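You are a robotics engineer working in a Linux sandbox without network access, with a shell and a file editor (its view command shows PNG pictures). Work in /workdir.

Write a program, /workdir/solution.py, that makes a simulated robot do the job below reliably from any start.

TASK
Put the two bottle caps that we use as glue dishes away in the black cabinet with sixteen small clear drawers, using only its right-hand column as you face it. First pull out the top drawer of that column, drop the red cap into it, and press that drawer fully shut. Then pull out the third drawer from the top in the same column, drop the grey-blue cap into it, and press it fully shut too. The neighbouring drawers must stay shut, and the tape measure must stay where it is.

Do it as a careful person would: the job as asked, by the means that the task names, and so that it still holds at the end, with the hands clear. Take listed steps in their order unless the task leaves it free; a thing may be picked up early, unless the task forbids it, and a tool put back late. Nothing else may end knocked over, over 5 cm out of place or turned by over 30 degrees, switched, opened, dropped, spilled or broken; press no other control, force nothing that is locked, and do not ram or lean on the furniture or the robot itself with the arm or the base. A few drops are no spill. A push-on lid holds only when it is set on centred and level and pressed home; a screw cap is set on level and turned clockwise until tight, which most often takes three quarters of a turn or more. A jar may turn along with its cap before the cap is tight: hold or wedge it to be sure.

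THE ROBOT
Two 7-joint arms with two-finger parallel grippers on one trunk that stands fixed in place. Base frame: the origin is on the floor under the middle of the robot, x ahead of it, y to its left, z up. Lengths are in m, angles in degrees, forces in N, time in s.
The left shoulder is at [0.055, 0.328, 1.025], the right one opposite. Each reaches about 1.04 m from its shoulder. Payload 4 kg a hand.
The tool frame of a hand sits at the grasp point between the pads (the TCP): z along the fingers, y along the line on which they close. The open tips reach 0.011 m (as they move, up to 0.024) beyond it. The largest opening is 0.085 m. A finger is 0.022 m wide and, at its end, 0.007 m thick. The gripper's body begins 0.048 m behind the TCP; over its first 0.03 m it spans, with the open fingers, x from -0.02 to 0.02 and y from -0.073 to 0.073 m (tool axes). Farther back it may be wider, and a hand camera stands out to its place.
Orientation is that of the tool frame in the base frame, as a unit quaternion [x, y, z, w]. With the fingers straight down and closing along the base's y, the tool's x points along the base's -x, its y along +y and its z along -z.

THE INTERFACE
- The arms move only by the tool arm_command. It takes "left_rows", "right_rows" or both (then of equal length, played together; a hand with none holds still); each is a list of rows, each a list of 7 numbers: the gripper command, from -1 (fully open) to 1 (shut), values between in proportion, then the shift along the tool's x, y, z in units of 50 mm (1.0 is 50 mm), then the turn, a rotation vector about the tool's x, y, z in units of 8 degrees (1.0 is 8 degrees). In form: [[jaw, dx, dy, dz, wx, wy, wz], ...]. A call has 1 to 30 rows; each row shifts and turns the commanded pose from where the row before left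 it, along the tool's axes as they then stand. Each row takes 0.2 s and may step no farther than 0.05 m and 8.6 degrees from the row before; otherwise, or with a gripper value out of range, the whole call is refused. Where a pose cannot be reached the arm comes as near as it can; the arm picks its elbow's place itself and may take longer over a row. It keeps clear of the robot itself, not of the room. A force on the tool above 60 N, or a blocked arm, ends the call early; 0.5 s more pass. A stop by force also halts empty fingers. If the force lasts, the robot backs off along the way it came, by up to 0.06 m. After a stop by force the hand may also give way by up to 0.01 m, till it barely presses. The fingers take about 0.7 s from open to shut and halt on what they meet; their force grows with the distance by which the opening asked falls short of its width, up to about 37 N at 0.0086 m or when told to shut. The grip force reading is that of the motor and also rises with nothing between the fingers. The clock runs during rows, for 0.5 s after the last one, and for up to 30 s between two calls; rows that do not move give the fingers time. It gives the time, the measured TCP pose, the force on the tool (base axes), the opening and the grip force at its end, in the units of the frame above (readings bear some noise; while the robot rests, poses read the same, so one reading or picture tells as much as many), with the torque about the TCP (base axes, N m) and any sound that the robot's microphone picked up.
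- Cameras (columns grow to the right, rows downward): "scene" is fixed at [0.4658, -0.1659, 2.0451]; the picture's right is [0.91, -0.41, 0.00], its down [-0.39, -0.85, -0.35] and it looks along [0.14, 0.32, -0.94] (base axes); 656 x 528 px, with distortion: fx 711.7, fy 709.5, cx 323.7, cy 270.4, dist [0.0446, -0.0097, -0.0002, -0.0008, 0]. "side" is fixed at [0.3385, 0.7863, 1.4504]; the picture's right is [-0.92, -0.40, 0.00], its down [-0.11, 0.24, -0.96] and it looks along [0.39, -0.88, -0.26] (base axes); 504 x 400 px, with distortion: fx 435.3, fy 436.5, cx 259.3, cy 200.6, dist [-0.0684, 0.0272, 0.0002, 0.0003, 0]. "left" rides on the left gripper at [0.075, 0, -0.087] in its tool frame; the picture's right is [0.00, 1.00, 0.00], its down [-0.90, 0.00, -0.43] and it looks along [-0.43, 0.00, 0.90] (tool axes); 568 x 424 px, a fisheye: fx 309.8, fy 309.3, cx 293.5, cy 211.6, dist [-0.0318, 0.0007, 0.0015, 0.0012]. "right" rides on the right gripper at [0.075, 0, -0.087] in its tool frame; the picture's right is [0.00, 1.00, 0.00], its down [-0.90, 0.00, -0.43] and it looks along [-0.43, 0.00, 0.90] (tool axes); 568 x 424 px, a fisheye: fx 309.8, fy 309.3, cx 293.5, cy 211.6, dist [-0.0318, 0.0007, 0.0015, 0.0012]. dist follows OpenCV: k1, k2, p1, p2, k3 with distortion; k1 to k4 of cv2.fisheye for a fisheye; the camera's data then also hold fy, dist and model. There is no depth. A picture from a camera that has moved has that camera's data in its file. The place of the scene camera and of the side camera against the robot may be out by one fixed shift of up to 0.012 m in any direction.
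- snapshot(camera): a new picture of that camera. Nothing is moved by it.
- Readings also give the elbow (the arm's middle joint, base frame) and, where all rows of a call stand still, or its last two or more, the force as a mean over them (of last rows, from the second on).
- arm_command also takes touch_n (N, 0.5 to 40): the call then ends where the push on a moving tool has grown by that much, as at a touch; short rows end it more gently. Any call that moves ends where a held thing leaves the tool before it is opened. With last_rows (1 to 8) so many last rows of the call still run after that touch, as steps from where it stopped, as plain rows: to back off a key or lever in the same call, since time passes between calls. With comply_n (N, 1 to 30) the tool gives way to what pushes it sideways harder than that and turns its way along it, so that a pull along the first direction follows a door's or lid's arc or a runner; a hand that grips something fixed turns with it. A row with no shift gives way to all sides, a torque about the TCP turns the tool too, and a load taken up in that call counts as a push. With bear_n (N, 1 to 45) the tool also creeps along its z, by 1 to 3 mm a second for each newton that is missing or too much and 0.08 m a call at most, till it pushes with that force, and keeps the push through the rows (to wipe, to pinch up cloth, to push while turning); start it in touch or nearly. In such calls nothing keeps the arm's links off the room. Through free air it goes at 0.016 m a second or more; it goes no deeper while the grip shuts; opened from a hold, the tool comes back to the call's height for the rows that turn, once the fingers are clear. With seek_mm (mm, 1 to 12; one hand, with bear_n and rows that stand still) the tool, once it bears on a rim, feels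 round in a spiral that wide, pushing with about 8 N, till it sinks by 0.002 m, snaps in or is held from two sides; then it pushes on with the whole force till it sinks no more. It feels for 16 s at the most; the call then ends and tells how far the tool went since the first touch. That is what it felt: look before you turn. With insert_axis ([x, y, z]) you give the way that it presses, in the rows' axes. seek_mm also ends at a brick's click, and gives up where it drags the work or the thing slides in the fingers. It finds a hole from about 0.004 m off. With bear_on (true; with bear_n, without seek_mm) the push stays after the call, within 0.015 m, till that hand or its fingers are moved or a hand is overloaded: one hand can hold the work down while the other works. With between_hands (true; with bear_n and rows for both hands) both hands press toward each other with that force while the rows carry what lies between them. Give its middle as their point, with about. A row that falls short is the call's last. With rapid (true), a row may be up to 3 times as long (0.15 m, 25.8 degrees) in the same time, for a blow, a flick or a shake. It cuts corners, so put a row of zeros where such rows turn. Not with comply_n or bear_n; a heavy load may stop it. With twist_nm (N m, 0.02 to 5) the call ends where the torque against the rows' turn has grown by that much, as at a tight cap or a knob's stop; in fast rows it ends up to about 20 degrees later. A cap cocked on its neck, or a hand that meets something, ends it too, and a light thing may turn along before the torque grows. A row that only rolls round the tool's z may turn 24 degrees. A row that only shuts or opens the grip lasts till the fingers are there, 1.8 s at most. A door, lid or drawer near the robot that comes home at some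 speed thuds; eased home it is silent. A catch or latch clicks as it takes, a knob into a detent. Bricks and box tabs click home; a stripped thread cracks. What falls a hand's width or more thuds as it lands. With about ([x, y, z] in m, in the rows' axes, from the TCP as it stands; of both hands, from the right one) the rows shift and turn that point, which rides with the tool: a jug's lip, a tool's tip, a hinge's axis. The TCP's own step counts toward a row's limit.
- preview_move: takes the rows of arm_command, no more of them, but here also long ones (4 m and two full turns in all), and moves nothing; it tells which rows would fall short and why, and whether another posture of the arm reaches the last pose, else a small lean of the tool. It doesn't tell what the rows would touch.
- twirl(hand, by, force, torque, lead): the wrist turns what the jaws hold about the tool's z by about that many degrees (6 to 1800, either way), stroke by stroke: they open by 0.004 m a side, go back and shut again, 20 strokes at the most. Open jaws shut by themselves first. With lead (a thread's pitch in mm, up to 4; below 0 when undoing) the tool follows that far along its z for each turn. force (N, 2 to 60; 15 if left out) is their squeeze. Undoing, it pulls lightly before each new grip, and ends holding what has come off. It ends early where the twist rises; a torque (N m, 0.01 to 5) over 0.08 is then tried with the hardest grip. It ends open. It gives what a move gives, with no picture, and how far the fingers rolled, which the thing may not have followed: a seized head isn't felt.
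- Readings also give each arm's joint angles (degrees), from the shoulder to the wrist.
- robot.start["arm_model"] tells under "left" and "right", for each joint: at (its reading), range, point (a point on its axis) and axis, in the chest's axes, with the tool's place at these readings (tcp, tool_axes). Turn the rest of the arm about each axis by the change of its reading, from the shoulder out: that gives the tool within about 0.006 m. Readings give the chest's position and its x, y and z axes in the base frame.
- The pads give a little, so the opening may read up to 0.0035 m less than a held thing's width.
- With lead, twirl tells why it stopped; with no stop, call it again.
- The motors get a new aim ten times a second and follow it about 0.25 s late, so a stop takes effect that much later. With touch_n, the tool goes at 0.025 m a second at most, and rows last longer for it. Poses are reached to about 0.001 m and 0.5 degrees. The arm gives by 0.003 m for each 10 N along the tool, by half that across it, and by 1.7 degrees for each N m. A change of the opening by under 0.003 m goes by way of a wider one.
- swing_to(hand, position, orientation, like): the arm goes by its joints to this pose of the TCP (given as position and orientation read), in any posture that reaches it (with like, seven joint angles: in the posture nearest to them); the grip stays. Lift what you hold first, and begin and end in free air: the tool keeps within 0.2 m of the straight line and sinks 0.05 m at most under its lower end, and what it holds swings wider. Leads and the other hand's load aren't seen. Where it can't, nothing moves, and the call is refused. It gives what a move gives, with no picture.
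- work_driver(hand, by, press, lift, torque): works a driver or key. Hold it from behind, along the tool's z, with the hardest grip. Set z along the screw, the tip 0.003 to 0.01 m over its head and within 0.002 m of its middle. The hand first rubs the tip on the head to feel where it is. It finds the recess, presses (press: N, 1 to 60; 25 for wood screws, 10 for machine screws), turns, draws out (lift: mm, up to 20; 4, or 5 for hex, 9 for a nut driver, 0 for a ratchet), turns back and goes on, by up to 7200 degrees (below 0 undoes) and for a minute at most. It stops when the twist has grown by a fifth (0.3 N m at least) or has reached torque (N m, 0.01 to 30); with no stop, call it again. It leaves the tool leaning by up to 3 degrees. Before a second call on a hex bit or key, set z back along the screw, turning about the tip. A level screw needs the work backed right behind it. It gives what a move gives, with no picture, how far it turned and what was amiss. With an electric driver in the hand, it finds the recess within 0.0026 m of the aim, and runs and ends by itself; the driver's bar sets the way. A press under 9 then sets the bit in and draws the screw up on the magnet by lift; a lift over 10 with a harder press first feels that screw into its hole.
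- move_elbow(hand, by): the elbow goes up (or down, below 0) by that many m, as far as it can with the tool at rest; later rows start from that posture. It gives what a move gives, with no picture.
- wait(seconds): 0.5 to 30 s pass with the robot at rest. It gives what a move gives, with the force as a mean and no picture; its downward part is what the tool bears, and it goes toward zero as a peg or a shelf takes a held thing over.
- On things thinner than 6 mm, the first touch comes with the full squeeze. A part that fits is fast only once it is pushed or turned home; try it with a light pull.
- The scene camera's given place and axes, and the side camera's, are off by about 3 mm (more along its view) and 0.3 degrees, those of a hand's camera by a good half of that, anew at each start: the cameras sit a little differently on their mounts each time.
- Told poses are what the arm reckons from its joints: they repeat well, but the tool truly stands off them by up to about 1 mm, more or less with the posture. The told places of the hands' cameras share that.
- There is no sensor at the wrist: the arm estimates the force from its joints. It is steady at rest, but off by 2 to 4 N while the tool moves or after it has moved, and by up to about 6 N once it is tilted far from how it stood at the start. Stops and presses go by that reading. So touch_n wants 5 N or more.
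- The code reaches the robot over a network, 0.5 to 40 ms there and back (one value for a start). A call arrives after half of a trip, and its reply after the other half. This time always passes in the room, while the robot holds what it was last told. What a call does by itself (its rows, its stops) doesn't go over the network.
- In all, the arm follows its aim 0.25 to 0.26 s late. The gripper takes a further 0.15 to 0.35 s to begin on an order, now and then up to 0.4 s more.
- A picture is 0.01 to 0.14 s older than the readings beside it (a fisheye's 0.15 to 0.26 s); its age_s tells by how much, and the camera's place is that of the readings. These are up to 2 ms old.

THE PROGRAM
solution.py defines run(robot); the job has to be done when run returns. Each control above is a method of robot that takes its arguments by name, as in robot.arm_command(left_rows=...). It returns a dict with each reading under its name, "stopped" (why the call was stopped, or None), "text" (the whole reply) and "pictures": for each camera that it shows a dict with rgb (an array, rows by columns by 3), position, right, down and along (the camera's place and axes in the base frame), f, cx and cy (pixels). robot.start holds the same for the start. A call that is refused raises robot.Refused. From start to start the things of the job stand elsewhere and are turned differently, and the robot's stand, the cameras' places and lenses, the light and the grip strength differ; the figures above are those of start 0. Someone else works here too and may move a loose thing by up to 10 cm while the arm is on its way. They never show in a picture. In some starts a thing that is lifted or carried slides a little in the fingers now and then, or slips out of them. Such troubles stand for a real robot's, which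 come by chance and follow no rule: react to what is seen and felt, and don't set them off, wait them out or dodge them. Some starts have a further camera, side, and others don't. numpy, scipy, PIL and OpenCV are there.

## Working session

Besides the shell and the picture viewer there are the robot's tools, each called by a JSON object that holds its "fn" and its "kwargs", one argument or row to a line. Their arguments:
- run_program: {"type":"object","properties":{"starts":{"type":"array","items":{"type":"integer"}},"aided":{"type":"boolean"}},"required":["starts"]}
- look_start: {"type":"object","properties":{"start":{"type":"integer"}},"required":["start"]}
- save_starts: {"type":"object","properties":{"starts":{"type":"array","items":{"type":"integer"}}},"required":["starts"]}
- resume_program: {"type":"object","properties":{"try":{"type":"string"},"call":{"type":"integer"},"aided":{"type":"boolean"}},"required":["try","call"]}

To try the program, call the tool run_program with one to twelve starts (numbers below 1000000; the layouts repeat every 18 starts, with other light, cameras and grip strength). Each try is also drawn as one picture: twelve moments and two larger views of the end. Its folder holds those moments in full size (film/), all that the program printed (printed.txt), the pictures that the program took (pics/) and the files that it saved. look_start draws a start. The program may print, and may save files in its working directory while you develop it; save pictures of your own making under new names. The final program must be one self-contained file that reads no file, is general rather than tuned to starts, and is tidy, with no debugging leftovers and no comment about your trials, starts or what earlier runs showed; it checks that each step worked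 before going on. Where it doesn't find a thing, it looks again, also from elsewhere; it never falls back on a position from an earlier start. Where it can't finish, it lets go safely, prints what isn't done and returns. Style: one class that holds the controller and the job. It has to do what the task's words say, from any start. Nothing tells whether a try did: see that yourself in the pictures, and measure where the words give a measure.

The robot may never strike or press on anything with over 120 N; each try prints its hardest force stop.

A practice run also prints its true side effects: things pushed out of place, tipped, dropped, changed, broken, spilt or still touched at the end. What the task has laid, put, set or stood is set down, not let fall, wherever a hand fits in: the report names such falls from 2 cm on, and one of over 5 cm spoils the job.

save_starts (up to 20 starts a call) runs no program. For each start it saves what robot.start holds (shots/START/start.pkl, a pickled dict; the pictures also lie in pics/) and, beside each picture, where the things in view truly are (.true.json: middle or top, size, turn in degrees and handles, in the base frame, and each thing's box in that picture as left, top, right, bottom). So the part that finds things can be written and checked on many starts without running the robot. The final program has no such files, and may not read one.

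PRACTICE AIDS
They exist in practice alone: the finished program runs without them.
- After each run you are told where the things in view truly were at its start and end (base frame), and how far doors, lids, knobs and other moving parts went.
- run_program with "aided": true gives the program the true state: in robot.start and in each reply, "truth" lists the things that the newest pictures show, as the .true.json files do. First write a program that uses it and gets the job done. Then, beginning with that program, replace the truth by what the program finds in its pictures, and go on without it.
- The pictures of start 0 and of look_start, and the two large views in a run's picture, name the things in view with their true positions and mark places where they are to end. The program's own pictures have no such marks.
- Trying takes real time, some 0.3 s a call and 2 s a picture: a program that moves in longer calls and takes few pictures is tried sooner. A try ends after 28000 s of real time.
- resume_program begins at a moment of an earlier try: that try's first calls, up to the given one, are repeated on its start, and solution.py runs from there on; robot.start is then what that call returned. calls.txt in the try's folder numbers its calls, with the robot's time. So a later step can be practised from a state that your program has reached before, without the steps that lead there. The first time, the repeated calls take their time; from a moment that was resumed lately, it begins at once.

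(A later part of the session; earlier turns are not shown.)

View /workdir/runs/013_start1007/film.png

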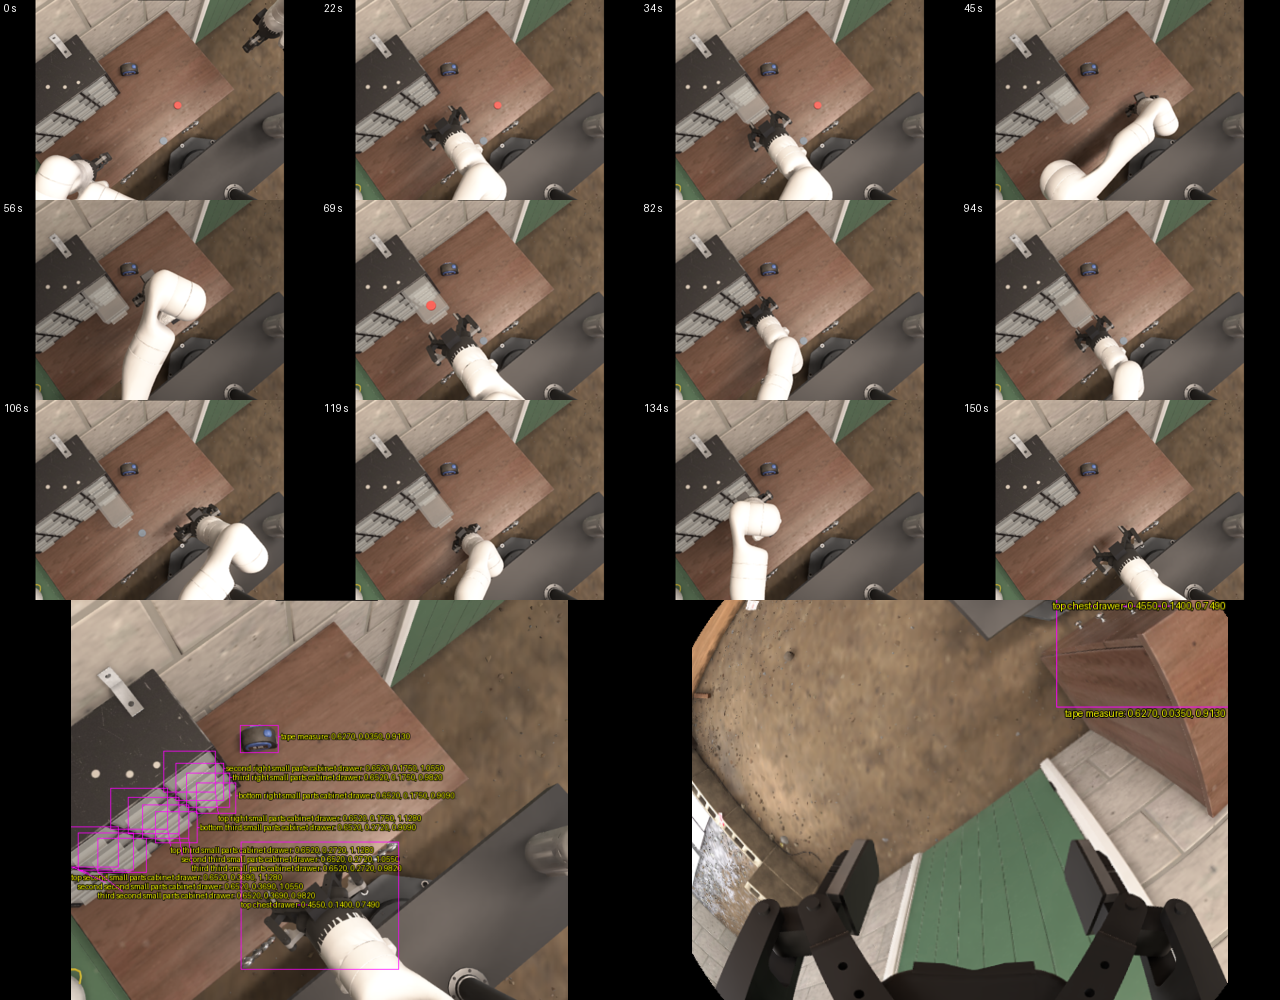

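{"fn": "run_program", "kwargs": {
  "starts": [1009,1010,1011,1012,1013,1014,1015,1016,1017]
}}

```text
start 1009: the program ran to its end; ended at 136 s after 79 calls; force stops 0; side effects: none; picture: runs/014_start1009/film.png
truly, at the start (base frame, m): top right small parts cabinet drawer middle [0.652, 0.175, 1.128], slid to 0.0 (shut 0.0, open 0.125); bottle cap middle [0.456, -0.083, 0.886], turned -108.0 degrees; top right small parts cabinet drawer inside top [0.654, 0.175, 1.111], turned -90.0 degrees; third right small parts cabinet drawer middle [0.652, 0.175, 0.982], slid to 0.0 (shut 0.0, open 0.125); bottle cap middle [0.341, -0.021, 0.886], turned 78.0 degrees; third right small parts cabinet drawer inside top [0.654, 0.175, 0.965], turned -90.0 degrees; second right small parts cabinet drawer middle [0.652, 0.175, 1.055], slid to 0.0 (shut 0.0, open 0.125); top second small parts cabinet drawer middle [0.652, 0.369, 1.128], slid to 0.0 (shut 0.0, open 0.125); top third small parts cabinet drawer middle [0.652, 0.272, 1.128], slid to 0.0 (shut 0.0, open 0.125); second second small parts cabinet drawer middle [0.652, 0.369, 1.055], slid to 0.0 (shut 0.0, open 0.125); second third small parts cabinet drawer middle [0.652, 0.272, 1.055], slid to 0.0 (shut 0.0, open 0.125); top left small parts cabinet drawer middle [0.652, 0.466, 1.128], slid to 0.0 (shut 0.0, open 0.125); second left small parts cabinet drawer middle [0.652, 0.466, 1.055], slid to 0.0 (shut 0.0, open 0.125); third second small parts cabinet drawer middle [0.652, 0.369, 0.982], slid to 0.0 (shut 0.0, open 0.125); third third small parts cabinet drawer middle [0.652, 0.272, 0.982], slid to 0.0 (shut 0.0, open 0.125); third left small parts cabinet drawer middle [0.652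, 0.466, 0.982], slid to 0.0 (shut 0.0, open 0.125)
truly, at the end (base frame, m): top right small parts cabinet drawer middle [0.652, 0.175, 1.128], slid to -0.0 (shut 0.0, open 0.125); bottle cap middle [0.623, 0.175, 1.117], turned -101.0 degrees; top right small parts cabinet drawer inside top [0.654, 0.175, 1.111], turned -90.0 degrees; third right small parts cabinet drawer middle [0.652, 0.175, 0.982], slid to -0.0 (shut 0.0, open 0.125); bottle cap middle [0.624, 0.175, 0.971], turned 96.0 degrees; second right small parts cabinet drawer middle [0.652, 0.175, 1.055], slid to 0.0 (shut 0.0, open 0.125); top third small parts cabinet drawer middle [0.652, 0.272, 1.128], slid to 0.0 (shut 0.0, open 0.125); second third small parts cabinet drawer middle [0.652, 0.272, 1.055], slid to 0.0 (shut 0.0, open 0.125); top second small parts cabinet drawer middle [0.652, 0.369, 1.128], slid to 0.0 (shut 0.0, open 0.125); third third small parts cabinet drawer middle [0.652, 0.272, 0.982], slid to 0.0 (shut 0.0, open 0.125); second second small parts cabinet drawer middle [0.652, 0.369, 1.055], slid to 0.0 (shut 0.0, open 0.125); bottom right small parts cabinet drawer middle [0.652, 0.175, 0.909], slid to 0.0 (shut 0.0, open 0.125); bottom third small parts cabinet drawer middle [0.652, 0.272, 0.909], slid to 0.0 (shut 0.0, open 0.125); third second small parts cabinet drawer middle [0.652, 0.369, 0.982], slid to 0.0 (shut 0.0, open 0.125); top chest drawer middle [0.455, 0.14, 0.749], slid to 0.0 (shut 0.0, open 0.343)
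truly, parts that move: top right small parts cabinet drawer slides from 0 (shut) to 125 (open) mm: 0 at the start, 0 to 119.2 on the way, -0 at the end; third right small parts cabinet drawer slides from 0 (shut) to 125 (open) mm: 0 at the start, 0 to 119.6 on the way, -0 at the end; second right small parts cabinet drawer slides from 0 (shut) to 125 (open) mm: 0 at the start, 0 to 0 on the way, 0 at the end; top second small parts cabinet drawer slides from 0 (shut) to 125 (open) mm: 0 at the start, 0 to 0 on the way, 0 at the end; top third small parts cabinet drawer slides from 0 (shut) to 125 (open) mm: 0 at the start, 0 to 0 on the way, 0 at the end; second second small parts cabinet drawer slides from 0 (shut) to 125 (open) mm: 0 at the start, 0 to 0 on the way, 0 at the end; second third small parts cabinet drawer slides from 0 (shut) to 125 (open) mm: 0 at the start, 0 to 0 on the way, 0 at the end; top left small parts cabinet drawer slides from 0 (shut) to 125 (open) mm: 0 at the start, 0 to 0 on the way, 0 at the end
The top drawer is out by 119 mm.
The red cap lies in the top drawer.
The top drawer is shut.
The third drawer is out by 119 mm.
The grey-blue cap lies in the third drawer.
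The third drawer is shut.
Done: both caps are in their drawers, and the drawers are shut.

start 1010: the program ran to its end; ended at 141 s after 79 calls; force stops 0; side effects: none; picture: runs/014_start1010/film.png
truly, at the start (base frame, m): top right small parts cabinet drawer middle [0.852, 0.175, 1.128], slid to 0.0 (shut 0.0, open 0.125); bottle cap middle [0.538, -0.08, 0.886], turned -168.0 degrees; third right small parts cabinet drawer middle [0.852, 0.175, 0.982], slid to 0.0 (shut 0.0, open 0.125); bottle cap middle [0.567, 0.021, 0.886], turned 143.0 degrees; second right small parts cabinet drawer middle [0.852, 0.175, 1.055], slid to 0.0 (shut 0.0, open 0.125)
truly, at the end (base frame, m): top right small parts cabinet drawer middle [0.852, 0.175, 1.128], slid to -0.0 (shut 0.0, open 0.125); bottle cap middle [0.823, 0.169, 1.117], turned -160.0 degrees; third right small parts cabinet drawer middle [0.852, 0.175, 0.982], slid to -0.0 (shut 0.0, open 0.125); bottle cap middle [0.819, 0.175, 0.971], turned 139.0 degrees; second right small parts cabinet drawer middle [0.852, 0.175, 1.055], slid to 0.0 (shut 0.0, open 0.125); top third small parts cabinet drawer middle [0.852, 0.272, 1.128], slid to 0.0 (shut 0.0, open 0.125); second third small parts cabinet drawer middle [0.852, 0.272, 1.055], slid to 0.0 (shut 0.0, open 0.125); third third small parts cabinet drawer middle [0.852, 0.272, 0.982], slid to 0.0 (shut 0.0, open 0.125); top second small parts cabinet drawer middle [0.852, 0.369, 1.128], slid to 0.0 (shut 0.0, open 0.125); second second small parts cabinet drawer middle [0.852, 0.369, 1.055], slid to 0.0 (shut 0.0, open 0.125); bottom right small parts cabinet drawer middle [0.852, 0.175, 0.909], slid to 0.0 (shut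 0.0, open 0.125); bottom third small parts cabinet drawer middle [0.852, 0.272, 0.909], slid to 0.0 (shut 0.0, open 0.125); third second small parts cabinet drawer middle [0.852, 0.369, 0.982], slid to 0.0 (shut 0.0, open 0.125); top chest drawer middle [0.655, 0.14, 0.749], slid to 0.0 (shut 0.0, open 0.343)
truly, parts that move: top right small parts cabinet drawer slides from 0 (shut) to 125 (open) mm: 0 at the start, 0 to 120 on the way, -0 at the end; third right small parts cabinet drawer slides from 0 (shut) to 125 (open) mm: 0 at the start, 0 to 118.8 on the way, -0 at the end; second right small parts cabinet drawer slides from 0 (shut) to 125 (open) mm: 0 at the start, 0 to 0 on the way, 0 at the end; top third small parts cabinet drawer slides from 0 (shut) to 125 (open) mm: 0 at the start, 0 to 0 on the way, 0 at the end; second third small parts cabinet drawer slides from 0 (shut) to 125 (open) mm: 0 at the start, 0 to 0 on the way, 0 at the end; third third small parts cabinet drawer slides from 0 (shut) to 125 (open) mm: 0 at the start, 0 to 0 on the way, 0 at the end; top second small parts cabinet drawer slides from 0 (shut) to 125 (open) mm: 0 at the start, 0 to 0 on the way, 0 at the end; second second small parts cabinet drawer slides from 0 (shut) to 125 (open) mm: 0 at the start, 0 to 0 on the way, 0 at the end
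The top drawer is out by 120 mm.
The red cap lies in the top drawer.
The top drawer is shut.
The third drawer is out by 119 mm.
The grey-blue cap lies in the third drawer.
The third drawer is shut.
Done: both caps are in their drawers, and the drawers are shut.

start 1011: the program ran to its end; ended at 136 s after 79 calls; force stops 0; side effects: none; picture: runs/014_start1011/film.png
truly, at the start (base frame, m): top right small parts cabinet drawer middle [0.702, 0.125, 1.128], slid to 0.0 (shut 0.0, open 0.125); bottle cap middle [0.514, -0.134, 0.886], turned -25.0 degrees; top right small parts cabinet drawer inside top [0.704, 0.125, 1.111], turned -90.0 degrees; third right small parts cabinet drawer middle [0.702, 0.125, 0.982], slid to 0.0 (shut 0.0, open 0.125); bottle cap middle [0.407, -0.092, 0.886], turned 139.0 degrees; third right small parts cabinet drawer inside top [0.704, 0.125, 0.965], turned -90.0 degrees; second right small parts cabinet drawer middle [0.702, 0.125, 1.055], slid to 0.0 (shut 0.0, open 0.125); top second small parts cabinet drawer middle [0.702, 0.319, 1.128], slid to 0.0 (shut 0.0, open 0.125); second second small parts cabinet drawer middle [0.702, 0.319, 1.055], slid to 0.0 (shut 0.0, open 0.125); top left small parts cabinet drawer middle [0.702, 0.416, 1.128], slid to 0.0 (shut 0.0, open 0.125); second left small parts cabinet drawer middle [0.702, 0.416, 1.055], slid to 0.0 (shut 0.0, open 0.125); top third small parts cabinet drawer middle [0.702, 0.222, 1.128], slid to 0.0 (shut 0.0, open 0.125); second third small parts cabinet drawer middle [0.702, 0.222, 1.055], slid to 0.0 (shut 0.0, open 0.125); third second small parts cabinet drawer middle [0.702, 0.319, 0.982], slid to 0.0 (shut 0.0, open 0.125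); third left small parts cabinet drawer middle [0.702, 0.416, 0.982], slid to 0.0 (shut 0.0, open 0.125); third third small parts cabinet drawer middle [0.702, 0.222, 0.982], slid to 0.0 (shut 0.0, open 0.125)
truly, at the end (base frame, m): top right small parts cabinet drawer middle [0.702, 0.125, 1.128], slid to -0.0 (shut 0.0, open 0.125); bottle cap middle [0.672, 0.124, 1.117], turned -15.0 degrees; third right small parts cabinet drawer middle [0.702, 0.125, 0.982], slid to -0.0 (shut 0.0, open 0.125); bottle cap middle [0.673, 0.124, 0.971], turned 154.0 degrees; second right small parts cabinet drawer middle [0.702, 0.125, 1.055], slid to 0.0 (shut 0.0, open 0.125); top third small parts cabinet drawer middle [0.702, 0.222, 1.128], slid to 0.0 (shut 0.0, open 0.125); second third small parts cabinet drawer middle [0.702, 0.222, 1.055], slid to 0.0 (shut 0.0, open 0.125); top second small parts cabinet drawer middle [0.702, 0.319, 1.128], slid to 0.0 (shut 0.0, open 0.125); third third small parts cabinet drawer middle [0.702, 0.222, 0.982], slid to 0.0 (shut 0.0, open 0.125); tape measure middle [0.632, -0.07, 0.913], turned -120.0 degrees; second second small parts cabinet drawer middle [0.702, 0.319, 1.055], slid to 0.0 (shut 0.0, open 0.125); bottom right small parts cabinet drawer middle [0.702, 0.125, 0.909], slid to 0.0 (shut 0.0, open 0.125); bottom third small parts cabinet drawer middle [0.702, 0.222, 0.909], slid to 0.0 (shut 0.0, open 0.125); third second small parts cabinet drawer middle [0.702, 0.319, 0.982], slid to 0.0 (shut 0.0, open 0.125); top chest drawer middle [0.505, 0.09, 0.749], slid to 0.0 (shut 0.0, open 0.343)
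truly, parts that move: top right small parts cabinet drawer slides from 0 (shut) to 125 (open) mm: 0 at the start, 0 to 119.5 on the way, -0 at the end; third right small parts cabinet drawer slides from 0 (shut) to 125 (open) mm: 0 at the start, 0 to 119.7 on the way, -0 at the end; second right small parts cabinet drawer slides from 0 (shut) to 125 (open) mm: 0 at the start, 0 to 0 on the way, 0 at the end; top second small parts cabinet drawer slides from 0 (shut) to 125 (open) mm: 0 at the start, 0 to 0 on the way, 0 at the end; second second small parts cabinet drawer slides from 0 (shut) to 125 (open) mm: 0 at the start, 0 to 0 on the way, 0 at the end; top left small parts cabinet drawer slides from 0 (shut) to 125 (open) mm: 0 at the start, 0 to 0 on the way, 0 at the end; second left small parts cabinet drawer slides from 0 (shut) to 125 (open) mm: 0 at the start, 0 to 0 on the way, 0 at the end; top third small parts cabinet drawer slides from 0 (shut) to 125 (open) mm: 0 at the start, 0 to 0 on the way, 0 at the end
The top drawer is out by 118 mm.
The red cap lies in the top drawer.
The top drawer is shut.
The third drawer is out by 119 mm.
The grey-blue cap lies in the third drawer.
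The third drawer is shut.
Done: both caps are in their drawers, and the drawers are shut.

start 1012: the program ran to its end; ended at 175 s after 113 calls; force stops 0; side effects: none; picture: runs/014_start1012/film.png
truly, at the start (base frame, m): top right small parts cabinet drawer middle [0.752, 0.075, 1.128], slid to 0.0 (shut 0.0, open 0.125); bottle cap middle [0.55, -0.242, 0.886], turned -25.0 degrees; top right small parts cabinet drawer inside top [0.754, 0.075, 1.111], turned -90.0 degrees; third right small parts cabinet drawer middle [0.752, 0.075, 0.982], slid to 0.0 (shut 0.0, open 0.125); bottle cap middle [0.489, -0.082, 0.886], turned -158.0 degrees; second right small parts cabinet drawer middle [0.752, 0.075, 1.055], slid to 0.0 (shut 0.0, open 0.125); top left small parts cabinet drawer middle [0.752, 0.366, 1.128], slid to 0.0 (shut 0.0, open 0.125); top second small parts cabinet drawer middle [0.752, 0.269, 1.128], slid to 0.0 (shut 0.0, open 0.125); second left small parts cabinet drawer middle [0.752, 0.366, 1.055], slid to 0.0 (shut 0.0, open 0.125); second second small parts cabinet drawer middle [0.752, 0.269, 1.055], slid to 0.0 (shut 0.0, open 0.125); third left small parts cabinet drawer middle [0.752, 0.366, 0.982], slid to 0.0 (shut 0.0, open 0.125); third second small parts cabinet drawer middle [0.752, 0.269, 0.982], slid to 0.0 (shut 0.0, open 0.125); top third small parts cabinet drawer middle [0.752, 0.172, 1.128], slid to 0.0 (shut 0.0, open 0.125); second third small parts cabinet drawer middle [0.752, 0.172, 1.055], slid to 0.0 (shut 0.0, open 0.125); dust mask middle [0.567, 0.59, 0.832], turned -110.0 degrees; third third small parts cabinet drawer middle [0.752, 0.172, 0.982], slid to 0.0 (shut 0.0, open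 0.125)
truly, at the end (base frame, m): top right small parts cabinet drawer middle [0.752, 0.075, 1.128], slid to -0.0 (shut 0.0, open 0.125); bottle cap middle [0.738, 0.076, 1.117], turned 1.0 degrees; third right small parts cabinet drawer middle [0.752, 0.075, 0.982], slid to -0.0 (shut 0.0, open 0.125); bottle cap middle [0.697, 0.072, 0.971], turned -89.0 degrees; second right small parts cabinet drawer middle [0.752, 0.075, 1.055], slid to 0.0 (shut 0.0, open 0.125); top third small parts cabinet drawer middle [0.752, 0.172, 1.128], slid to 0.0 (shut 0.0, open 0.125); second third small parts cabinet drawer middle [0.752, 0.172, 1.055], slid to 0.0 (shut 0.0, open 0.125); top second small parts cabinet drawer middle [0.752, 0.269, 1.128], slid to 0.0 (shut 0.0, open 0.125); third third small parts cabinet drawer middle [0.752, 0.172, 0.982], slid to 0.0 (shut 0.0, open 0.125); second second small parts cabinet drawer middle [0.752, 0.269, 1.055], slid to 0.0 (shut 0.0, open 0.125); bottom right small parts cabinet drawer middle [0.752, 0.075, 0.909], slid to 0.0 (shut 0.0, open 0.125); bottom third small parts cabinet drawer middle [0.752, 0.172, 0.909], slid to 0.0 (shut 0.0, open 0.125); third second small parts cabinet drawer middle [0.752, 0.269, 0.982], slid to 0.0 (shut 0.0, open 0.125); top chest drawer middle [0.555, 0.04, 0.749], slid to 0.0 (shut 0.0, open 0.343); tape measure middle [0.727, -0.167, 0.913], turned -120.0 degrees
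truly, parts that move: top right small parts cabinet drawer slides from 0 (shut) to 125 (open) mm: 0 at the start, 0 to 119.5 on the way, -0 at the end; third right small parts cabinet drawer slides from 0 (shut) to 125 (open) mm: 0 at the start, 0 to 118.9 on the way, -0 at the end; second right small parts cabinet drawer slides from 0 (shut) to 125 (open) mm: 0 at the start, 0 to 0 on the way, 0 at the end; top left small parts cabinet drawer slides from 0 (shut) to 125 (open) mm: 0 at the start, 0 to 0 on the way, 0 at the end; top second small parts cabinet drawer slides from 0 (shut) to 125 (open) mm: 0 at the start, 0 to 0 on the way, 0 at the end; second left small parts cabinet drawer slides from 0 (shut) to 125 (open) mm: 0 at the start, 0 to 0 on the way, 0 at the end; second second small parts cabinet drawer slides from 0 (shut) to 125 (open) mm: 0 at the start, 0 to 0 on the way, 0 at the end; third left small parts cabinet drawer slides from 0 (shut) to 125 (open) mm: 0 at the start, 0 to 0 on the way, 0 at the end
The top drawer is out by 119 mm.
The red cap lies in the top drawer.
The top drawer is shut.
The third drawer is out by 118 mm.
The cap has slipped out of the fingers.
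The cap has slipped out of the fingers.
The grey-blue cap lies in the third drawer.
The third drawer is shut.
Done: both caps are in their drawers, and the drawers are shut.

start 1013: the program ran to its end; ended at 137 s after 79 calls; force stops 0; side effects: none; picture: runs/014_start1013/film.png
truly, at the start (base frame, m): top right small parts cabinet drawer middle [0.652, 0.175, 1.128], slid to 0.0 (shut 0.0, open 0.125); bottle cap middle [0.469, -0.002, 0.886], turned 137.0 degrees; top right small parts cabinet drawer inside top [0.654, 0.175, 1.111], turned -90.0 degrees; third right small parts cabinet drawer middle [0.652, 0.175, 0.982], slid to 0.0 (shut 0.0, open 0.125); bottle cap middle [0.43, 0.056, 0.886], turned 7.0 degrees; third right small parts cabinet drawer inside top [0.654, 0.175, 0.965], turned -90.0 degrees; second right small parts cabinet drawer middle [0.652, 0.175, 1.055], slid to 0.0 (shut 0.0, open 0.125); top second small parts cabinet drawer middle [0.652, 0.369, 1.128], slid to 0.0 (shut 0.0, open 0.125); top third small parts cabinet drawer middle [0.652, 0.272, 1.128], slid to 0.0 (shut 0.0, open 0.125); second second small parts cabinet drawer middle [0.652, 0.369, 1.055], slid to 0.0 (shut 0.0, open 0.125); second third small parts cabinet drawer middle [0.652, 0.272, 1.055], slid to 0.0 (shut 0.0, open 0.125); top left small parts cabinet drawer middle [0.652, 0.466, 1.128], slid to 0.0 (shut 0.0, open 0.125); second left small parts cabinet drawer middle [0.652, 0.466, 1.055], slid to 0.0 (shut 0.0, open 0.125); third second small parts cabinet drawer middle [0.652, 0.369, 0.982], slid to 0.0 (shut 0.0, open 0.125); third third small parts cabinet drawer middle [0.652, 0.272, 0.982], slid to 0.0 (shut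 0.0, open 0.125); third left small parts cabinet drawer middle [0.652, 0.466, 0.982], slid to 0.0 (shut 0.0, open 0.125)
truly, at the end (base frame, m): top right small parts cabinet drawer middle [0.652, 0.175, 1.128], slid to -0.0 (shut 0.0, open 0.125); bottle cap middle [0.62, 0.148, 1.117], turned 156.0 degrees; third right small parts cabinet drawer middle [0.652, 0.175, 0.982], slid to -0.0 (shut 0.0, open 0.125); bottle cap middle [0.62, 0.176, 0.971], turned 0.0 degrees; third right small parts cabinet drawer inside top [0.654, 0.175, 0.965], turned -90.0 degrees; second right small parts cabinet drawer middle [0.652, 0.175, 1.055], slid to 0.0 (shut 0.0, open 0.125); top third small parts cabinet drawer middle [0.652, 0.272, 1.128], slid to 0.0 (shut 0.0, open 0.125); second third small parts cabinet drawer middle [0.652, 0.272, 1.055], slid to 0.0 (shut 0.0, open 0.125); third third small parts cabinet drawer middle [0.652, 0.272, 0.982], slid to 0.0 (shut 0.0, open 0.125); top second small parts cabinet drawer middle [0.652, 0.369, 1.128], slid to 0.0 (shut 0.0, open 0.125); second second small parts cabinet drawer middle [0.652, 0.369, 1.055], slid to 0.0 (shut 0.0, open 0.125); bottom right small parts cabinet drawer middle [0.652, 0.175, 0.909], slid to 0.0 (shut 0.0, open 0.125); bottom third small parts cabinet drawer middle [0.652, 0.272, 0.909], slid to 0.0 (shut 0.0, open 0.125); third second small parts cabinet drawer middle [0.652, 0.369, 0.982], slid to 0.0 (shut 0.0, open 0.125); tape measure middle [0.627, -0.057, 0.913], turned -120.0 degrees; top chest drawer middle [0.455, 0.14, 0.749], slid to 0.0 (shut 0.0, open 0.343)
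truly, parts that move: top right small parts cabinet drawer slides from 0 (shut) to 125 (open) mm: 0 at the start, 0 to 119.6 on the way, -0 at the end; third right small parts cabinet drawer slides from 0 (shut) to 125 (open) mm: 0 at the start, 0 to 118 on the way, -0 at the end; second right small parts cabinet drawer slides from 0 (shut) to 125 (open) mm: 0 at the start, 0 to 0 on the way, 0 at the end; top second small parts cabinet drawer slides from 0 (shut) to 125 (open) mm: 0 at the start, 0 to 0 on the way, 0 at the end; top third small parts cabinet drawer slides from 0 (shut) to 125 (open) mm: 0 at the start, 0 to 0 on the way, 0 at the end; second second small parts cabinet drawer slides from 0 (shut) to 125 (open) mm: 0 at the start, 0 to 0 on the way, 0 at the end; second third small parts cabinet drawer slides from 0 (shut) to 125 (open) mm: 0 at the start, 0 to 0 on the way, 0 at the end; top left small parts cabinet drawer slides from 0 (shut) to 125 (open) mm: 0 at the start, 0 to 0 on the way, 0 at the end
The top drawer is out by 119 mm.
The red cap lies in the top drawer.
The top drawer is shut.
The third drawer is out by 117 mm.
The grey-blue cap lies in the third drawer.
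The third drawer is shut.
Done: both caps are in their drawers, and the drawers are shut.

start 1014: the program ran to its end; ended at 128 s after 79 calls; force stops 0; side effects: none; picture: runs/014_start1014/film.png
truly, at the start (base frame, m): top right small parts cabinet drawer middle [0.702, 0.025, 1.128], slid to 0.0 (shut 0.0, open 0.125); bottle cap middle [0.45, -0.132, 0.886], turned 166.0 degrees; third right small parts cabinet drawer middle [0.702, 0.025, 0.982], slid to 0.0 (shut 0.0, open 0.125); bottle cap middle [0.382, -0.101, 0.886], turned -131.0 degrees; second right small parts cabinet drawer middle [0.702, 0.025, 1.055], slid to 0.0 (shut 0.0, open 0.125); top left small parts cabinet drawer middle [0.702, 0.316, 1.128], slid to 0.0 (shut 0.0, open 0.125); second left small parts cabinet drawer middle [0.702, 0.316, 1.055], slid to 0.0 (shut 0.0, open 0.125); top second small parts cabinet drawer middle [0.702, 0.219, 1.128], slid to 0.0 (shut 0.0, open 0.125); second second small parts cabinet drawer middle [0.702, 0.219, 1.055], slid to 0.0 (shut 0.0, open 0.125); third left small parts cabinet drawer middle [0.702, 0.316, 0.982], slid to 0.0 (shut 0.0, open 0.125); third second small parts cabinet drawer middle [0.702, 0.219, 0.982], slid to 0.0 (shut 0.0, open 0.125); dust mask middle [0.517, 0.54, 0.832], turned -110.0 degrees; top third small parts cabinet drawer middle [0.702, 0.122, 1.128], slid to 0.0 (shut 0.0, open 0.125); bottom left small parts cabinet drawer middle [0.702, 0.316, 0.909], slid to 0.0 (shut 0.0, open 0.125); second third small parts cabinet drawer middle [0.702, 0.122, 1.055], slid to 0.0 (shut 0.0, open 0.125); bottom second small parts cabinet drawer middle [0.702, 0.219, 0.909], slid to 0.0 (shut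 0.0, open 0.125)
truly, at the end (base frame, m): top right small parts cabinet drawer middle [0.702, 0.025, 1.128], slid to -0.0 (shut 0.0, open 0.125); bottle cap middle [0.675, 0.024, 1.117], turned 180.0 degrees; third right small parts cabinet drawer middle [0.702, 0.025, 0.982], slid to -0.0 (shut 0.0, open 0.125); bottle cap middle [0.671, 0.024, 0.971], turned -110.0 degrees; second right small parts cabinet drawer middle [0.702, 0.025, 1.055], slid to 0.0 (shut 0.0, open 0.125); top third small parts cabinet drawer middle [0.702, 0.122, 1.128], slid to 0.0 (shut 0.0, open 0.125); second third small parts cabinet drawer middle [0.702, 0.122, 1.055], slid to 0.0 (shut 0.0, open 0.125); third third small parts cabinet drawer middle [0.702, 0.122, 0.982], slid to 0.0 (shut 0.0, open 0.125); top second small parts cabinet drawer middle [0.702, 0.219, 1.128], slid to 0.0 (shut 0.0, open 0.125); second second small parts cabinet drawer middle [0.702, 0.219, 1.055], slid to 0.0 (shut 0.0, open 0.125); bottom right small parts cabinet drawer middle [0.702, 0.025, 0.909], slid to 0.0 (shut 0.0, open 0.125); tape measure middle [0.677, -0.137, 0.913], turned -120.0 degrees; bottom third small parts cabinet drawer middle [0.702, 0.122, 0.909], slid to 0.0 (shut 0.0, open 0.125); third second small parts cabinet drawer middle [0.702, 0.219, 0.982], slid to 0.0 (shut 0.0, open 0.125); top chest drawer middle [0.505, -0.01, 0.749], slid to 0.0 (shut 0.0, open 0.343)
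truly, parts that move: top right small parts cabinet drawer slides from 0 (shut) to 125 (open) mm: 0 at the start, 0 to 120.1 on the way, -0 at the end; third right small parts cabinet drawer slides from 0 (shut) to 125 (open) mm: 0 at the start, 0 to 118.8 on the way, -0 at the end; second right small parts cabinet drawer slides from 0 (shut) to 125 (open) mm: 0 at the start, 0 to 0 on the way, 0 at the end; top left small parts cabinet drawer slides from 0 (shut) to 125 (open) mm: 0 at the start, 0 to 0 on the way, 0 at the end; second left small parts cabinet drawer slides from 0 (shut) to 125 (open) mm: 0 at the start, 0 to 0 on the way, 0 at the end; top second small parts cabinet drawer slides from 0 (shut) to 125 (open) mm: 0 at the start, 0 to 0 on the way, 0 at the end; second second small parts cabinet drawer slides from 0 (shut) to 125 (open) mm: 0 at the start, 0 to 0 on the way, 0 at the end; third left small parts cabinet drawer slides from 0 (shut) to 125 (open) mm: 0 at the start, 0 to 0 on the way, 0 at the end
The top drawer is out by 120 mm.
The red cap lies in the top drawer.
The top drawer is shut.
The third drawer is out by 119 mm.
The grey-blue cap lies in the third drawer.
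The third drawer is shut.
Done: both caps are in their drawers, and the drawers are shut.

start 1015: the program ran to its end; ended at 144 s after 83 calls; force stops 0; side effects: none; picture: runs/014_start1015/film.png
truly, at the start (base frame, m): top right small parts cabinet drawer middle [0.652, 0.175, 1.128], slid to 0.0 (shut 0.0, open 0.125); bottle cap middle [0.517, -0.01, 0.886], turned -47.0 degrees; top right small parts cabinet drawer inside top [0.654, 0.175, 1.111], turned -90.0 degrees; third right small parts cabinet drawer middle [0.652, 0.175, 0.982], slid to 0.0 (shut 0.0, open 0.125); bottle cap middle [0.395, 0.074, 0.886], turned 90.0 degrees; third right small parts cabinet drawer inside top [0.654, 0.175, 0.965], turned -90.0 degrees; second right small parts cabinet drawer middle [0.652, 0.175, 1.055], slid to 0.0 (shut 0.0, open 0.125); top second small parts cabinet drawer middle [0.652, 0.369, 1.128], slid to 0.0 (shut 0.0, open 0.125); top third small parts cabinet drawer middle [0.652, 0.272, 1.128], slid to 0.0 (shut 0.0, open 0.125); second second small parts cabinet drawer middle [0.652, 0.369, 1.055], slid to 0.0 (shut 0.0, open 0.125); second third small parts cabinet drawer middle [0.652, 0.272, 1.055], slid to 0.0 (shut 0.0, open 0.125); top left small parts cabinet drawer middle [0.652, 0.466, 1.128], slid to 0.0 (shut 0.0, open 0.125); second left small parts cabinet drawer middle [0.652, 0.466, 1.055], slid to 0.0 (shut 0.0, open 0.125); third second small parts cabinet drawer middle [0.652, 0.369, 0.982], slid to 0.0 (shut 0.0, open 0.125); third third small parts cabinet drawer middle [0.652, 0.272, 0.982], slid to 0.0 (shut 0.0, open 0.125); third left small parts cabinet drawer middle [0.652, 0.466, 0.982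], slid to 0.0 (shut 0.0, open 0.125)
truly, at the end (base frame, m): top right small parts cabinet drawer middle [0.652, 0.175, 1.128], slid to -0.0 (shut 0.0, open 0.125); bottle cap middle [0.623, 0.176, 1.117], turned -49.0 degrees; top right small parts cabinet drawer inside top [0.654, 0.175, 1.111], turned -90.0 degrees; third right small parts cabinet drawer middle [0.652, 0.175, 0.982], slid to -0.0 (shut 0.0, open 0.125); bottle cap middle [0.626, 0.175, 0.971], turned 94.0 degrees; second right small parts cabinet drawer middle [0.652, 0.175, 1.055], slid to 0.0 (shut 0.0, open 0.125); top third small parts cabinet drawer middle [0.652, 0.272, 1.128], slid to 0.0 (shut 0.0, open 0.125); second third small parts cabinet drawer middle [0.652, 0.272, 1.055], slid to 0.0 (shut 0.0, open 0.125); top second small parts cabinet drawer middle [0.652, 0.369, 1.128], slid to 0.0 (shut 0.0, open 0.125); third third small parts cabinet drawer middle [0.652, 0.272, 0.982], slid to 0.0 (shut 0.0, open 0.125); second second small parts cabinet drawer middle [0.652, 0.369, 1.055], slid to 0.0 (shut 0.0, open 0.125); tape measure middle [0.627, 0.028, 0.913], turned -120.0 degrees; bottom right small parts cabinet drawer middle [0.652, 0.175, 0.909], slid to 0.0 (shut 0.0, open 0.125); bottom third small parts cabinet drawer middle [0.652, 0.272, 0.909], slid to 0.0 (shut 0.0, open 0.125); third second small parts cabinet drawer middle [0.652, 0.369, 0.982], slid to 0.0 (shut 0.0, open 0.125); top chest drawer middle [0.455, 0.14, 0.749], slid to 0.0 (shut 0.0, open 0.343)
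truly, parts that move: top right small parts cabinet drawer slides from 0 (shut) to 125 (open) mm: 0 at the start, 0 to 118.7 on the way, -0 at the end; third right small parts cabinet drawer slides from 0 (shut) to 125 (open) mm: 0 at the start, 0 to 119.6 on the way, -0 at the end; second right small parts cabinet drawer slides from 0 (shut) to 125 (open) mm: 0 at the start, 0 to 0 on the way, 0 at the end; top second small parts cabinet drawer slides from 0 (shut) to 125 (open) mm: 0 at the start, 0 to 0 on the way, 0 at the end; top third small parts cabinet drawer slides from 0 (shut) to 125 (open) mm: 0 at the start, 0 to 0 on the way, 0 at the end; second second small parts cabinet drawer slides from 0 (shut) to 125 (open) mm: 0 at the start, 0 to 0 on the way, 0 at the end; second third small parts cabinet drawer slides from 0 (shut) to 125 (open) mm: 0 at the start, 0 to 0 on the way, 0 at the end; top left small parts cabinet drawer slides from 0 (shut) to 125 (open) mm: 0 at the start, 0 to 0 on the way, 0 at the end
The top drawer is out by 119 mm.
The red cap lies in the top drawer.
The top drawer is shut.
The third drawer is out by 118 mm.
The grey-blue cap lies in the third drawer.
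The third drawer is shut.
Done: both caps are in their drawers, and the drawers are shut.

start 1016: the program ran to its end; ended at 136 s after 79 calls; force stops 0; side effects: none; picture: runs/014_start1016/film.png
truly, at the start (base frame, m): top right small parts cabinet drawer middle [0.752, 0.175, 1.128], slid to 0.0 (shut 0.0, open 0.125); bottle cap middle [0.492, -0.098, 0.886], turned 155.0 degrees; third right small parts cabinet drawer middle [0.752, 0.175, 0.982], slid to 0.0 (shut 0.0, open 0.125); bottle cap middle [0.424, -0.015, 0.886], turned 77.0 degrees; third right small parts cabinet drawer inside top [0.754, 0.175, 0.965], turned -90.0 degrees; second right small parts cabinet drawer middle [0.752, 0.175, 1.055], slid to 0.0 (shut 0.0, open 0.125); top second small parts cabinet drawer middle [0.752, 0.369, 1.128], slid to 0.0 (shut 0.0, open 0.125); top third small parts cabinet drawer middle [0.752, 0.272, 1.128], slid to 0.0 (shut 0.0, open 0.125); second second small parts cabinet drawer middle [0.752, 0.369, 1.055], slid to 0.0 (shut 0.0, open 0.125); second third small parts cabinet drawer middle [0.752, 0.272, 1.055], slid to 0.0 (shut 0.0, open 0.125); top left small parts cabinet drawer middle [0.752, 0.466, 1.128], slid to 0.0 (shut 0.0, open 0.125); second left small parts cabinet drawer middle [0.752, 0.466, 1.055], slid to 0.0 (shut 0.0, open 0.125); third second small parts cabinet drawer middle [0.752, 0.369, 0.982], slid to 0.0 (shut 0.0, open 0.125); third third small parts cabinet drawer middle [0.752, 0.272, 0.982], slid to 0.0 (shut 0.0, open 0.125); third left small parts cabinet drawer middle [0.752, 0.466, 0.982], slid to 0.0 (shut 0.0, open 0.125); bottom second small parts cabinet drawer middle [0.752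, 0.369, 0.909], slid to 0.0 (shut 0.0, open 0.125)
truly, at the end (base frame, m): top right small parts cabinet drawer middle [0.752, 0.175, 1.128], slid to -0.0 (shut 0.0, open 0.125); bottle cap middle [0.724, 0.178, 1.117], turned 164.0 degrees; third right small parts cabinet drawer middle [0.752, 0.175, 0.982], slid to -0.0 (shut 0.0, open 0.125); bottle cap middle [0.724, 0.159, 0.971], turned 84.0 degrees; second right small parts cabinet drawer middle [0.752, 0.175, 1.055], slid to 0.0 (shut 0.0, open 0.125); top third small parts cabinet drawer middle [0.752, 0.272, 1.128], slid to 0.0 (shut 0.0, open 0.125); second third small parts cabinet drawer middle [0.752, 0.272, 1.055], slid to 0.0 (shut 0.0, open 0.125); top second small parts cabinet drawer middle [0.752, 0.369, 1.128], slid to 0.0 (shut 0.0, open 0.125); third third small parts cabinet drawer middle [0.752, 0.272, 0.982], slid to 0.0 (shut 0.0, open 0.125); second second small parts cabinet drawer middle [0.752, 0.369, 1.055], slid to 0.0 (shut 0.0, open 0.125); bottom right small parts cabinet drawer middle [0.752, 0.175, 0.909], slid to 0.0 (shut 0.0, open 0.125); bottom third small parts cabinet drawer middle [0.752, 0.272, 0.909], slid to 0.0 (shut 0.0, open 0.125); third second small parts cabinet drawer middle [0.752, 0.369, 0.982], slid to 0.0 (shut 0.0, open 0.125); top chest drawer middle [0.555, 0.14, 0.749], slid to 0.0 (shut 0.0, open 0.343); tape measure middle [0.727, -0.067, 0.913], turned -120.0 degrees
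truly, parts that move: top right small parts cabinet drawer slides from 0 (shut) to 125 (open) mm: 0 at the start, 0 to 119.1 on the way, -0 at the end; third right small parts cabinet drawer slides from 0 (shut) to 125 (open) mm: 0 at the start, 0 to 119.4 on the way, -0 at the end; second right small parts cabinet drawer slides from 0 (shut) to 125 (open) mm: 0 at the start, 0 to 0 on the way, 0 at the end; top second small parts cabinet drawer slides from 0 (shut) to 125 (open) mm: 0 at the start, 0 to 0 on the way, 0 at the end; top third small parts cabinet drawer slides from 0 (shut) to 125 (open) mm: 0 at the start, 0 to 0 on the way, 0 at the end; second second small parts cabinet drawer slides from 0 (shut) to 125 (open) mm: 0 at the start, 0 to 0 on the way, 0 at the end; second third small parts cabinet drawer slides from 0 (shut) to 125 (open) mm: 0 at the start, 0 to 0 on the way, 0 at the end; top left small parts cabinet drawer slides from 0 (shut) to 125 (open) mm: 0 at the start, 0 to 0 on the way, 0 at the end
The top drawer is out by 119 mm.
The red cap lies in the top drawer.
The top drawer is shut.
The third drawer is out by 119 mm.
The grey-blue cap lies in the third drawer.
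The third drawer is shut.
Done: both caps are in their drawers, and the drawers are shut.

start 1017: the program ran to its end; ended at 140 s after 79 calls; force stops 0; side effects: none; picture: runs/014_start1017/film.png
truly, at the start (base frame, m): top right small parts cabinet drawer middle [0.752, 0.075, 1.128], slid to 0.0 (shut 0.0, open 0.125); bottle cap middle [0.523, -0.159, 0.886], turned -178.0 degrees; top right small parts cabinet drawer inside top [0.754, 0.075, 1.111], turned -90.0 degrees; third right small parts cabinet drawer middle [0.752, 0.075, 0.982], slid to 0.0 (shut 0.0, open 0.125); bottle cap middle [0.525, -0.027, 0.886], turned -85.0 degrees; second right small parts cabinet drawer middle [0.752, 0.075, 1.055], slid to 0.0 (shut 0.0, open 0.125); top left small parts cabinet drawer middle [0.752, 0.366, 1.128], slid to 0.0 (shut 0.0, open 0.125); top second small parts cabinet drawer middle [0.752, 0.269, 1.128], slid to 0.0 (shut 0.0, open 0.125); second left small parts cabinet drawer middle [0.752, 0.366, 1.055], slid to 0.0 (shut 0.0, open 0.125); second second small parts cabinet drawer middle [0.752, 0.269, 1.055], slid to 0.0 (shut 0.0, open 0.125); third left small parts cabinet drawer middle [0.752, 0.366, 0.982], slid to 0.0 (shut 0.0, open 0.125); third second small parts cabinet drawer middle [0.752, 0.269, 0.982], slid to 0.0 (shut 0.0, open 0.125); top third small parts cabinet drawer middle [0.752, 0.172, 1.128], slid to 0.0 (shut 0.0, open 0.125); second third small parts cabinet drawer middle [0.752, 0.172, 1.055], slid to 0.0 (shut 0.0, open 0.125); dust mask middle [0.567, 0.59, 0.832], turned -110.0 degrees; third third small parts cabinet drawer middle [0.752, 0.172, 0.982], slid to 0.0 (shut 0.0, open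 0.125)
truly, at the end (base frame, m): top right small parts cabinet drawer middle [0.752, 0.075, 1.128], slid to -0.0 (shut 0.0, open 0.125); bottle cap middle [0.722, 0.08, 1.117], turned -178.0 degrees; top right small parts cabinet drawer inside top [0.754, 0.075, 1.111], turned -90.0 degrees; third right small parts cabinet drawer middle [0.752, 0.075, 0.982], slid to -0.0 (shut 0.0, open 0.125); bottle cap middle [0.72, 0.076, 0.971], turned -102.0 degrees; second right small parts cabinet drawer middle [0.752, 0.075, 1.055], slid to 0.0 (shut 0.0, open 0.125); top third small parts cabinet drawer middle [0.752, 0.172, 1.128], slid to 0.0 (shut 0.0, open 0.125); second third small parts cabinet drawer middle [0.752, 0.172, 1.055], slid to 0.0 (shut 0.0, open 0.125); third third small parts cabinet drawer middle [0.752, 0.172, 0.982], slid to 0.0 (shut 0.0, open 0.125); top second small parts cabinet drawer middle [0.752, 0.269, 1.128], slid to 0.0 (shut 0.0, open 0.125); tape measure middle [0.694, -0.12, 0.913], turned -120.0 degrees; second second small parts cabinet drawer middle [0.752, 0.269, 1.055], slid to 0.0 (shut 0.0, open 0.125); bottom right small parts cabinet drawer middle [0.752, 0.075, 0.909], slid to 0.0 (shut 0.0, open 0.125); bottom third small parts cabinet drawer middle [0.752, 0.172, 0.909], slid to 0.0 (shut 0.0, open 0.125); third second small parts cabinet drawer middle [0.752, 0.269, 0.982], slid to 0.0 (shut 0.0, open 0.125); top chest drawer middle [0.555, 0.04, 0.749], slid to 0.0 (shut 0.0, open 0.343)
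truly, parts that move: top right small parts cabinet drawer slides from 0 (shut) to 125 (open) mm: 0 at the start, 0 to 119.1 on the way, -0 at the end; third right small parts cabinet drawer slides from 0 (shut) to 125 (open) mm: 0 at the start, 0 to 118.5 on the way, -0 at the end; second right small parts cabinet drawer slides from 0 (shut) to 125 (open) mm: 0 at the start, 0 to 0 on the way, 0 at the end; top left small parts cabinet drawer slides from 0 (shut) to 125 (open) mm: 0 at the start, 0 to 0 on the way, 0 at the end; top second small parts cabinet drawer slides from 0 (shut) to 125 (open) mm: 0 at the start, 0 to 0 on the way, 0 at the end; second left small parts cabinet drawer slides from 0 (shut) to 125 (open) mm: 0 at the start, 0 to 0 on the way, 0 at the end; second second small parts cabinet drawer slides from 0 (shut) to 125 (open) mm: 0 at the start, 0 to 0 on the way, 0 at the end; third left small parts cabinet drawer slides from 0 (shut) to 125 (open) mm: 0 at the start, 0 to 0 on the way, 0 at the end
The top drawer is out by 119 mm.
The red cap lies in the top drawer.
The top drawer is shut.
The third drawer is out by 119 mm.
The grey-blue cap lies in the third drawer.
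The third drawer is shut.
Done: both caps are in their drawers, and the drawers are shut.
```

```bash
cd /workdir && md5sum solution.py dev/main.py && for r in 013_start1007 014_start1012 014_start1015; do echo $r; grep snapshot runs/$r/calls.txt | awk '{printf "%s ",$2}'; echo; ls runs/$r/pics/*.png | xargs -n1 basename | tr '\n' ' '; echo; done; python3 - <<'E'
import cv2,glob,numpy as np
rows=[]
for r,sl in(('013_start1007',slice(7,13)),('014_start1012',slice(7,13)),('014_start1012',slice(13,19)),('014_start1015',slice(2,8))):
    F=[f for f in sorted(glob.glob(f'runs/{r}/pics/*left.png')) if '/000_' not in f][sl]; T=[]
    for f in F:
        im=cv2.resize(cv2.imread(f),(240,179),interpolation=cv2.INTER_AREA); cv2.putText(im,r[-4:]+' '+f.split('/')[-1][:3],(2,12),0,.45,(0,255,255),1); T.append(im)
    T+=[np.zeros((179,240,3),np.uint8)]*(6-len(T)); rows.append(np.hstack(T))
cv2.imwrite('pics/a.png',np.vstack(rows))
E
```

```text
7341afa95b60c24fd3b5397bd8dfccb7  solution.py
7341afa95b60c24fd3b5397bd8dfccb7  dev/main.py
013_start1007
18.4 22.3 38.6 39.5 42.0 44.9 66.4 97.6 100.0 103.0 106.0 108.8 111.8 134.0 
000_left.png 000_right.png 000_scene.png 000_side.png 007_left.png 010_left.png 023_left.png 026_left.png 028_left.png 031_left.png 047_left.png 069_left.png 072_left.png 074_left.png 078_left.png 080_left.png 083_left.png 100_left.png 
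014_start1012
9.0 13.5 29.8 30.7 33.6 36.7 58.3 88.3 90.6 93.7 112.4 113.7 115.4 117.7 121.0 124.1 140.9 142.3 143.9 146.2 148.1 151.3 153.6 156.9 157.1 
000_left.png 000_right.png 000_scene.png 000_side.png 007_left.png 010_left.png 023_left.png 026_left.png 028_left.png 031_left.png 047_left.png 069_left.png 072_left.png 074_left.png 088_left.png 090_left.png 092_left.png 095_left.png 097_left.png 100_left.png 114_left.png 116_left.png 118_left.png 120_left.png 123_left.png 125_left.png 127_left.png 130_left.png 131_scene.png 
014_start1015
18.7 22.5 38.7 39.5 42.5 46.2 67.1 103.2 105.4 108.3 127.8 
000_left.png 000_right.png 000_scene.png 000_side.png 007_left.png 010_left.png 024_left.png 026_left.png 028_left.png 031_left.png 047_left.png 074_left.png 077_left.png 079_left.png 095_left.png 
```

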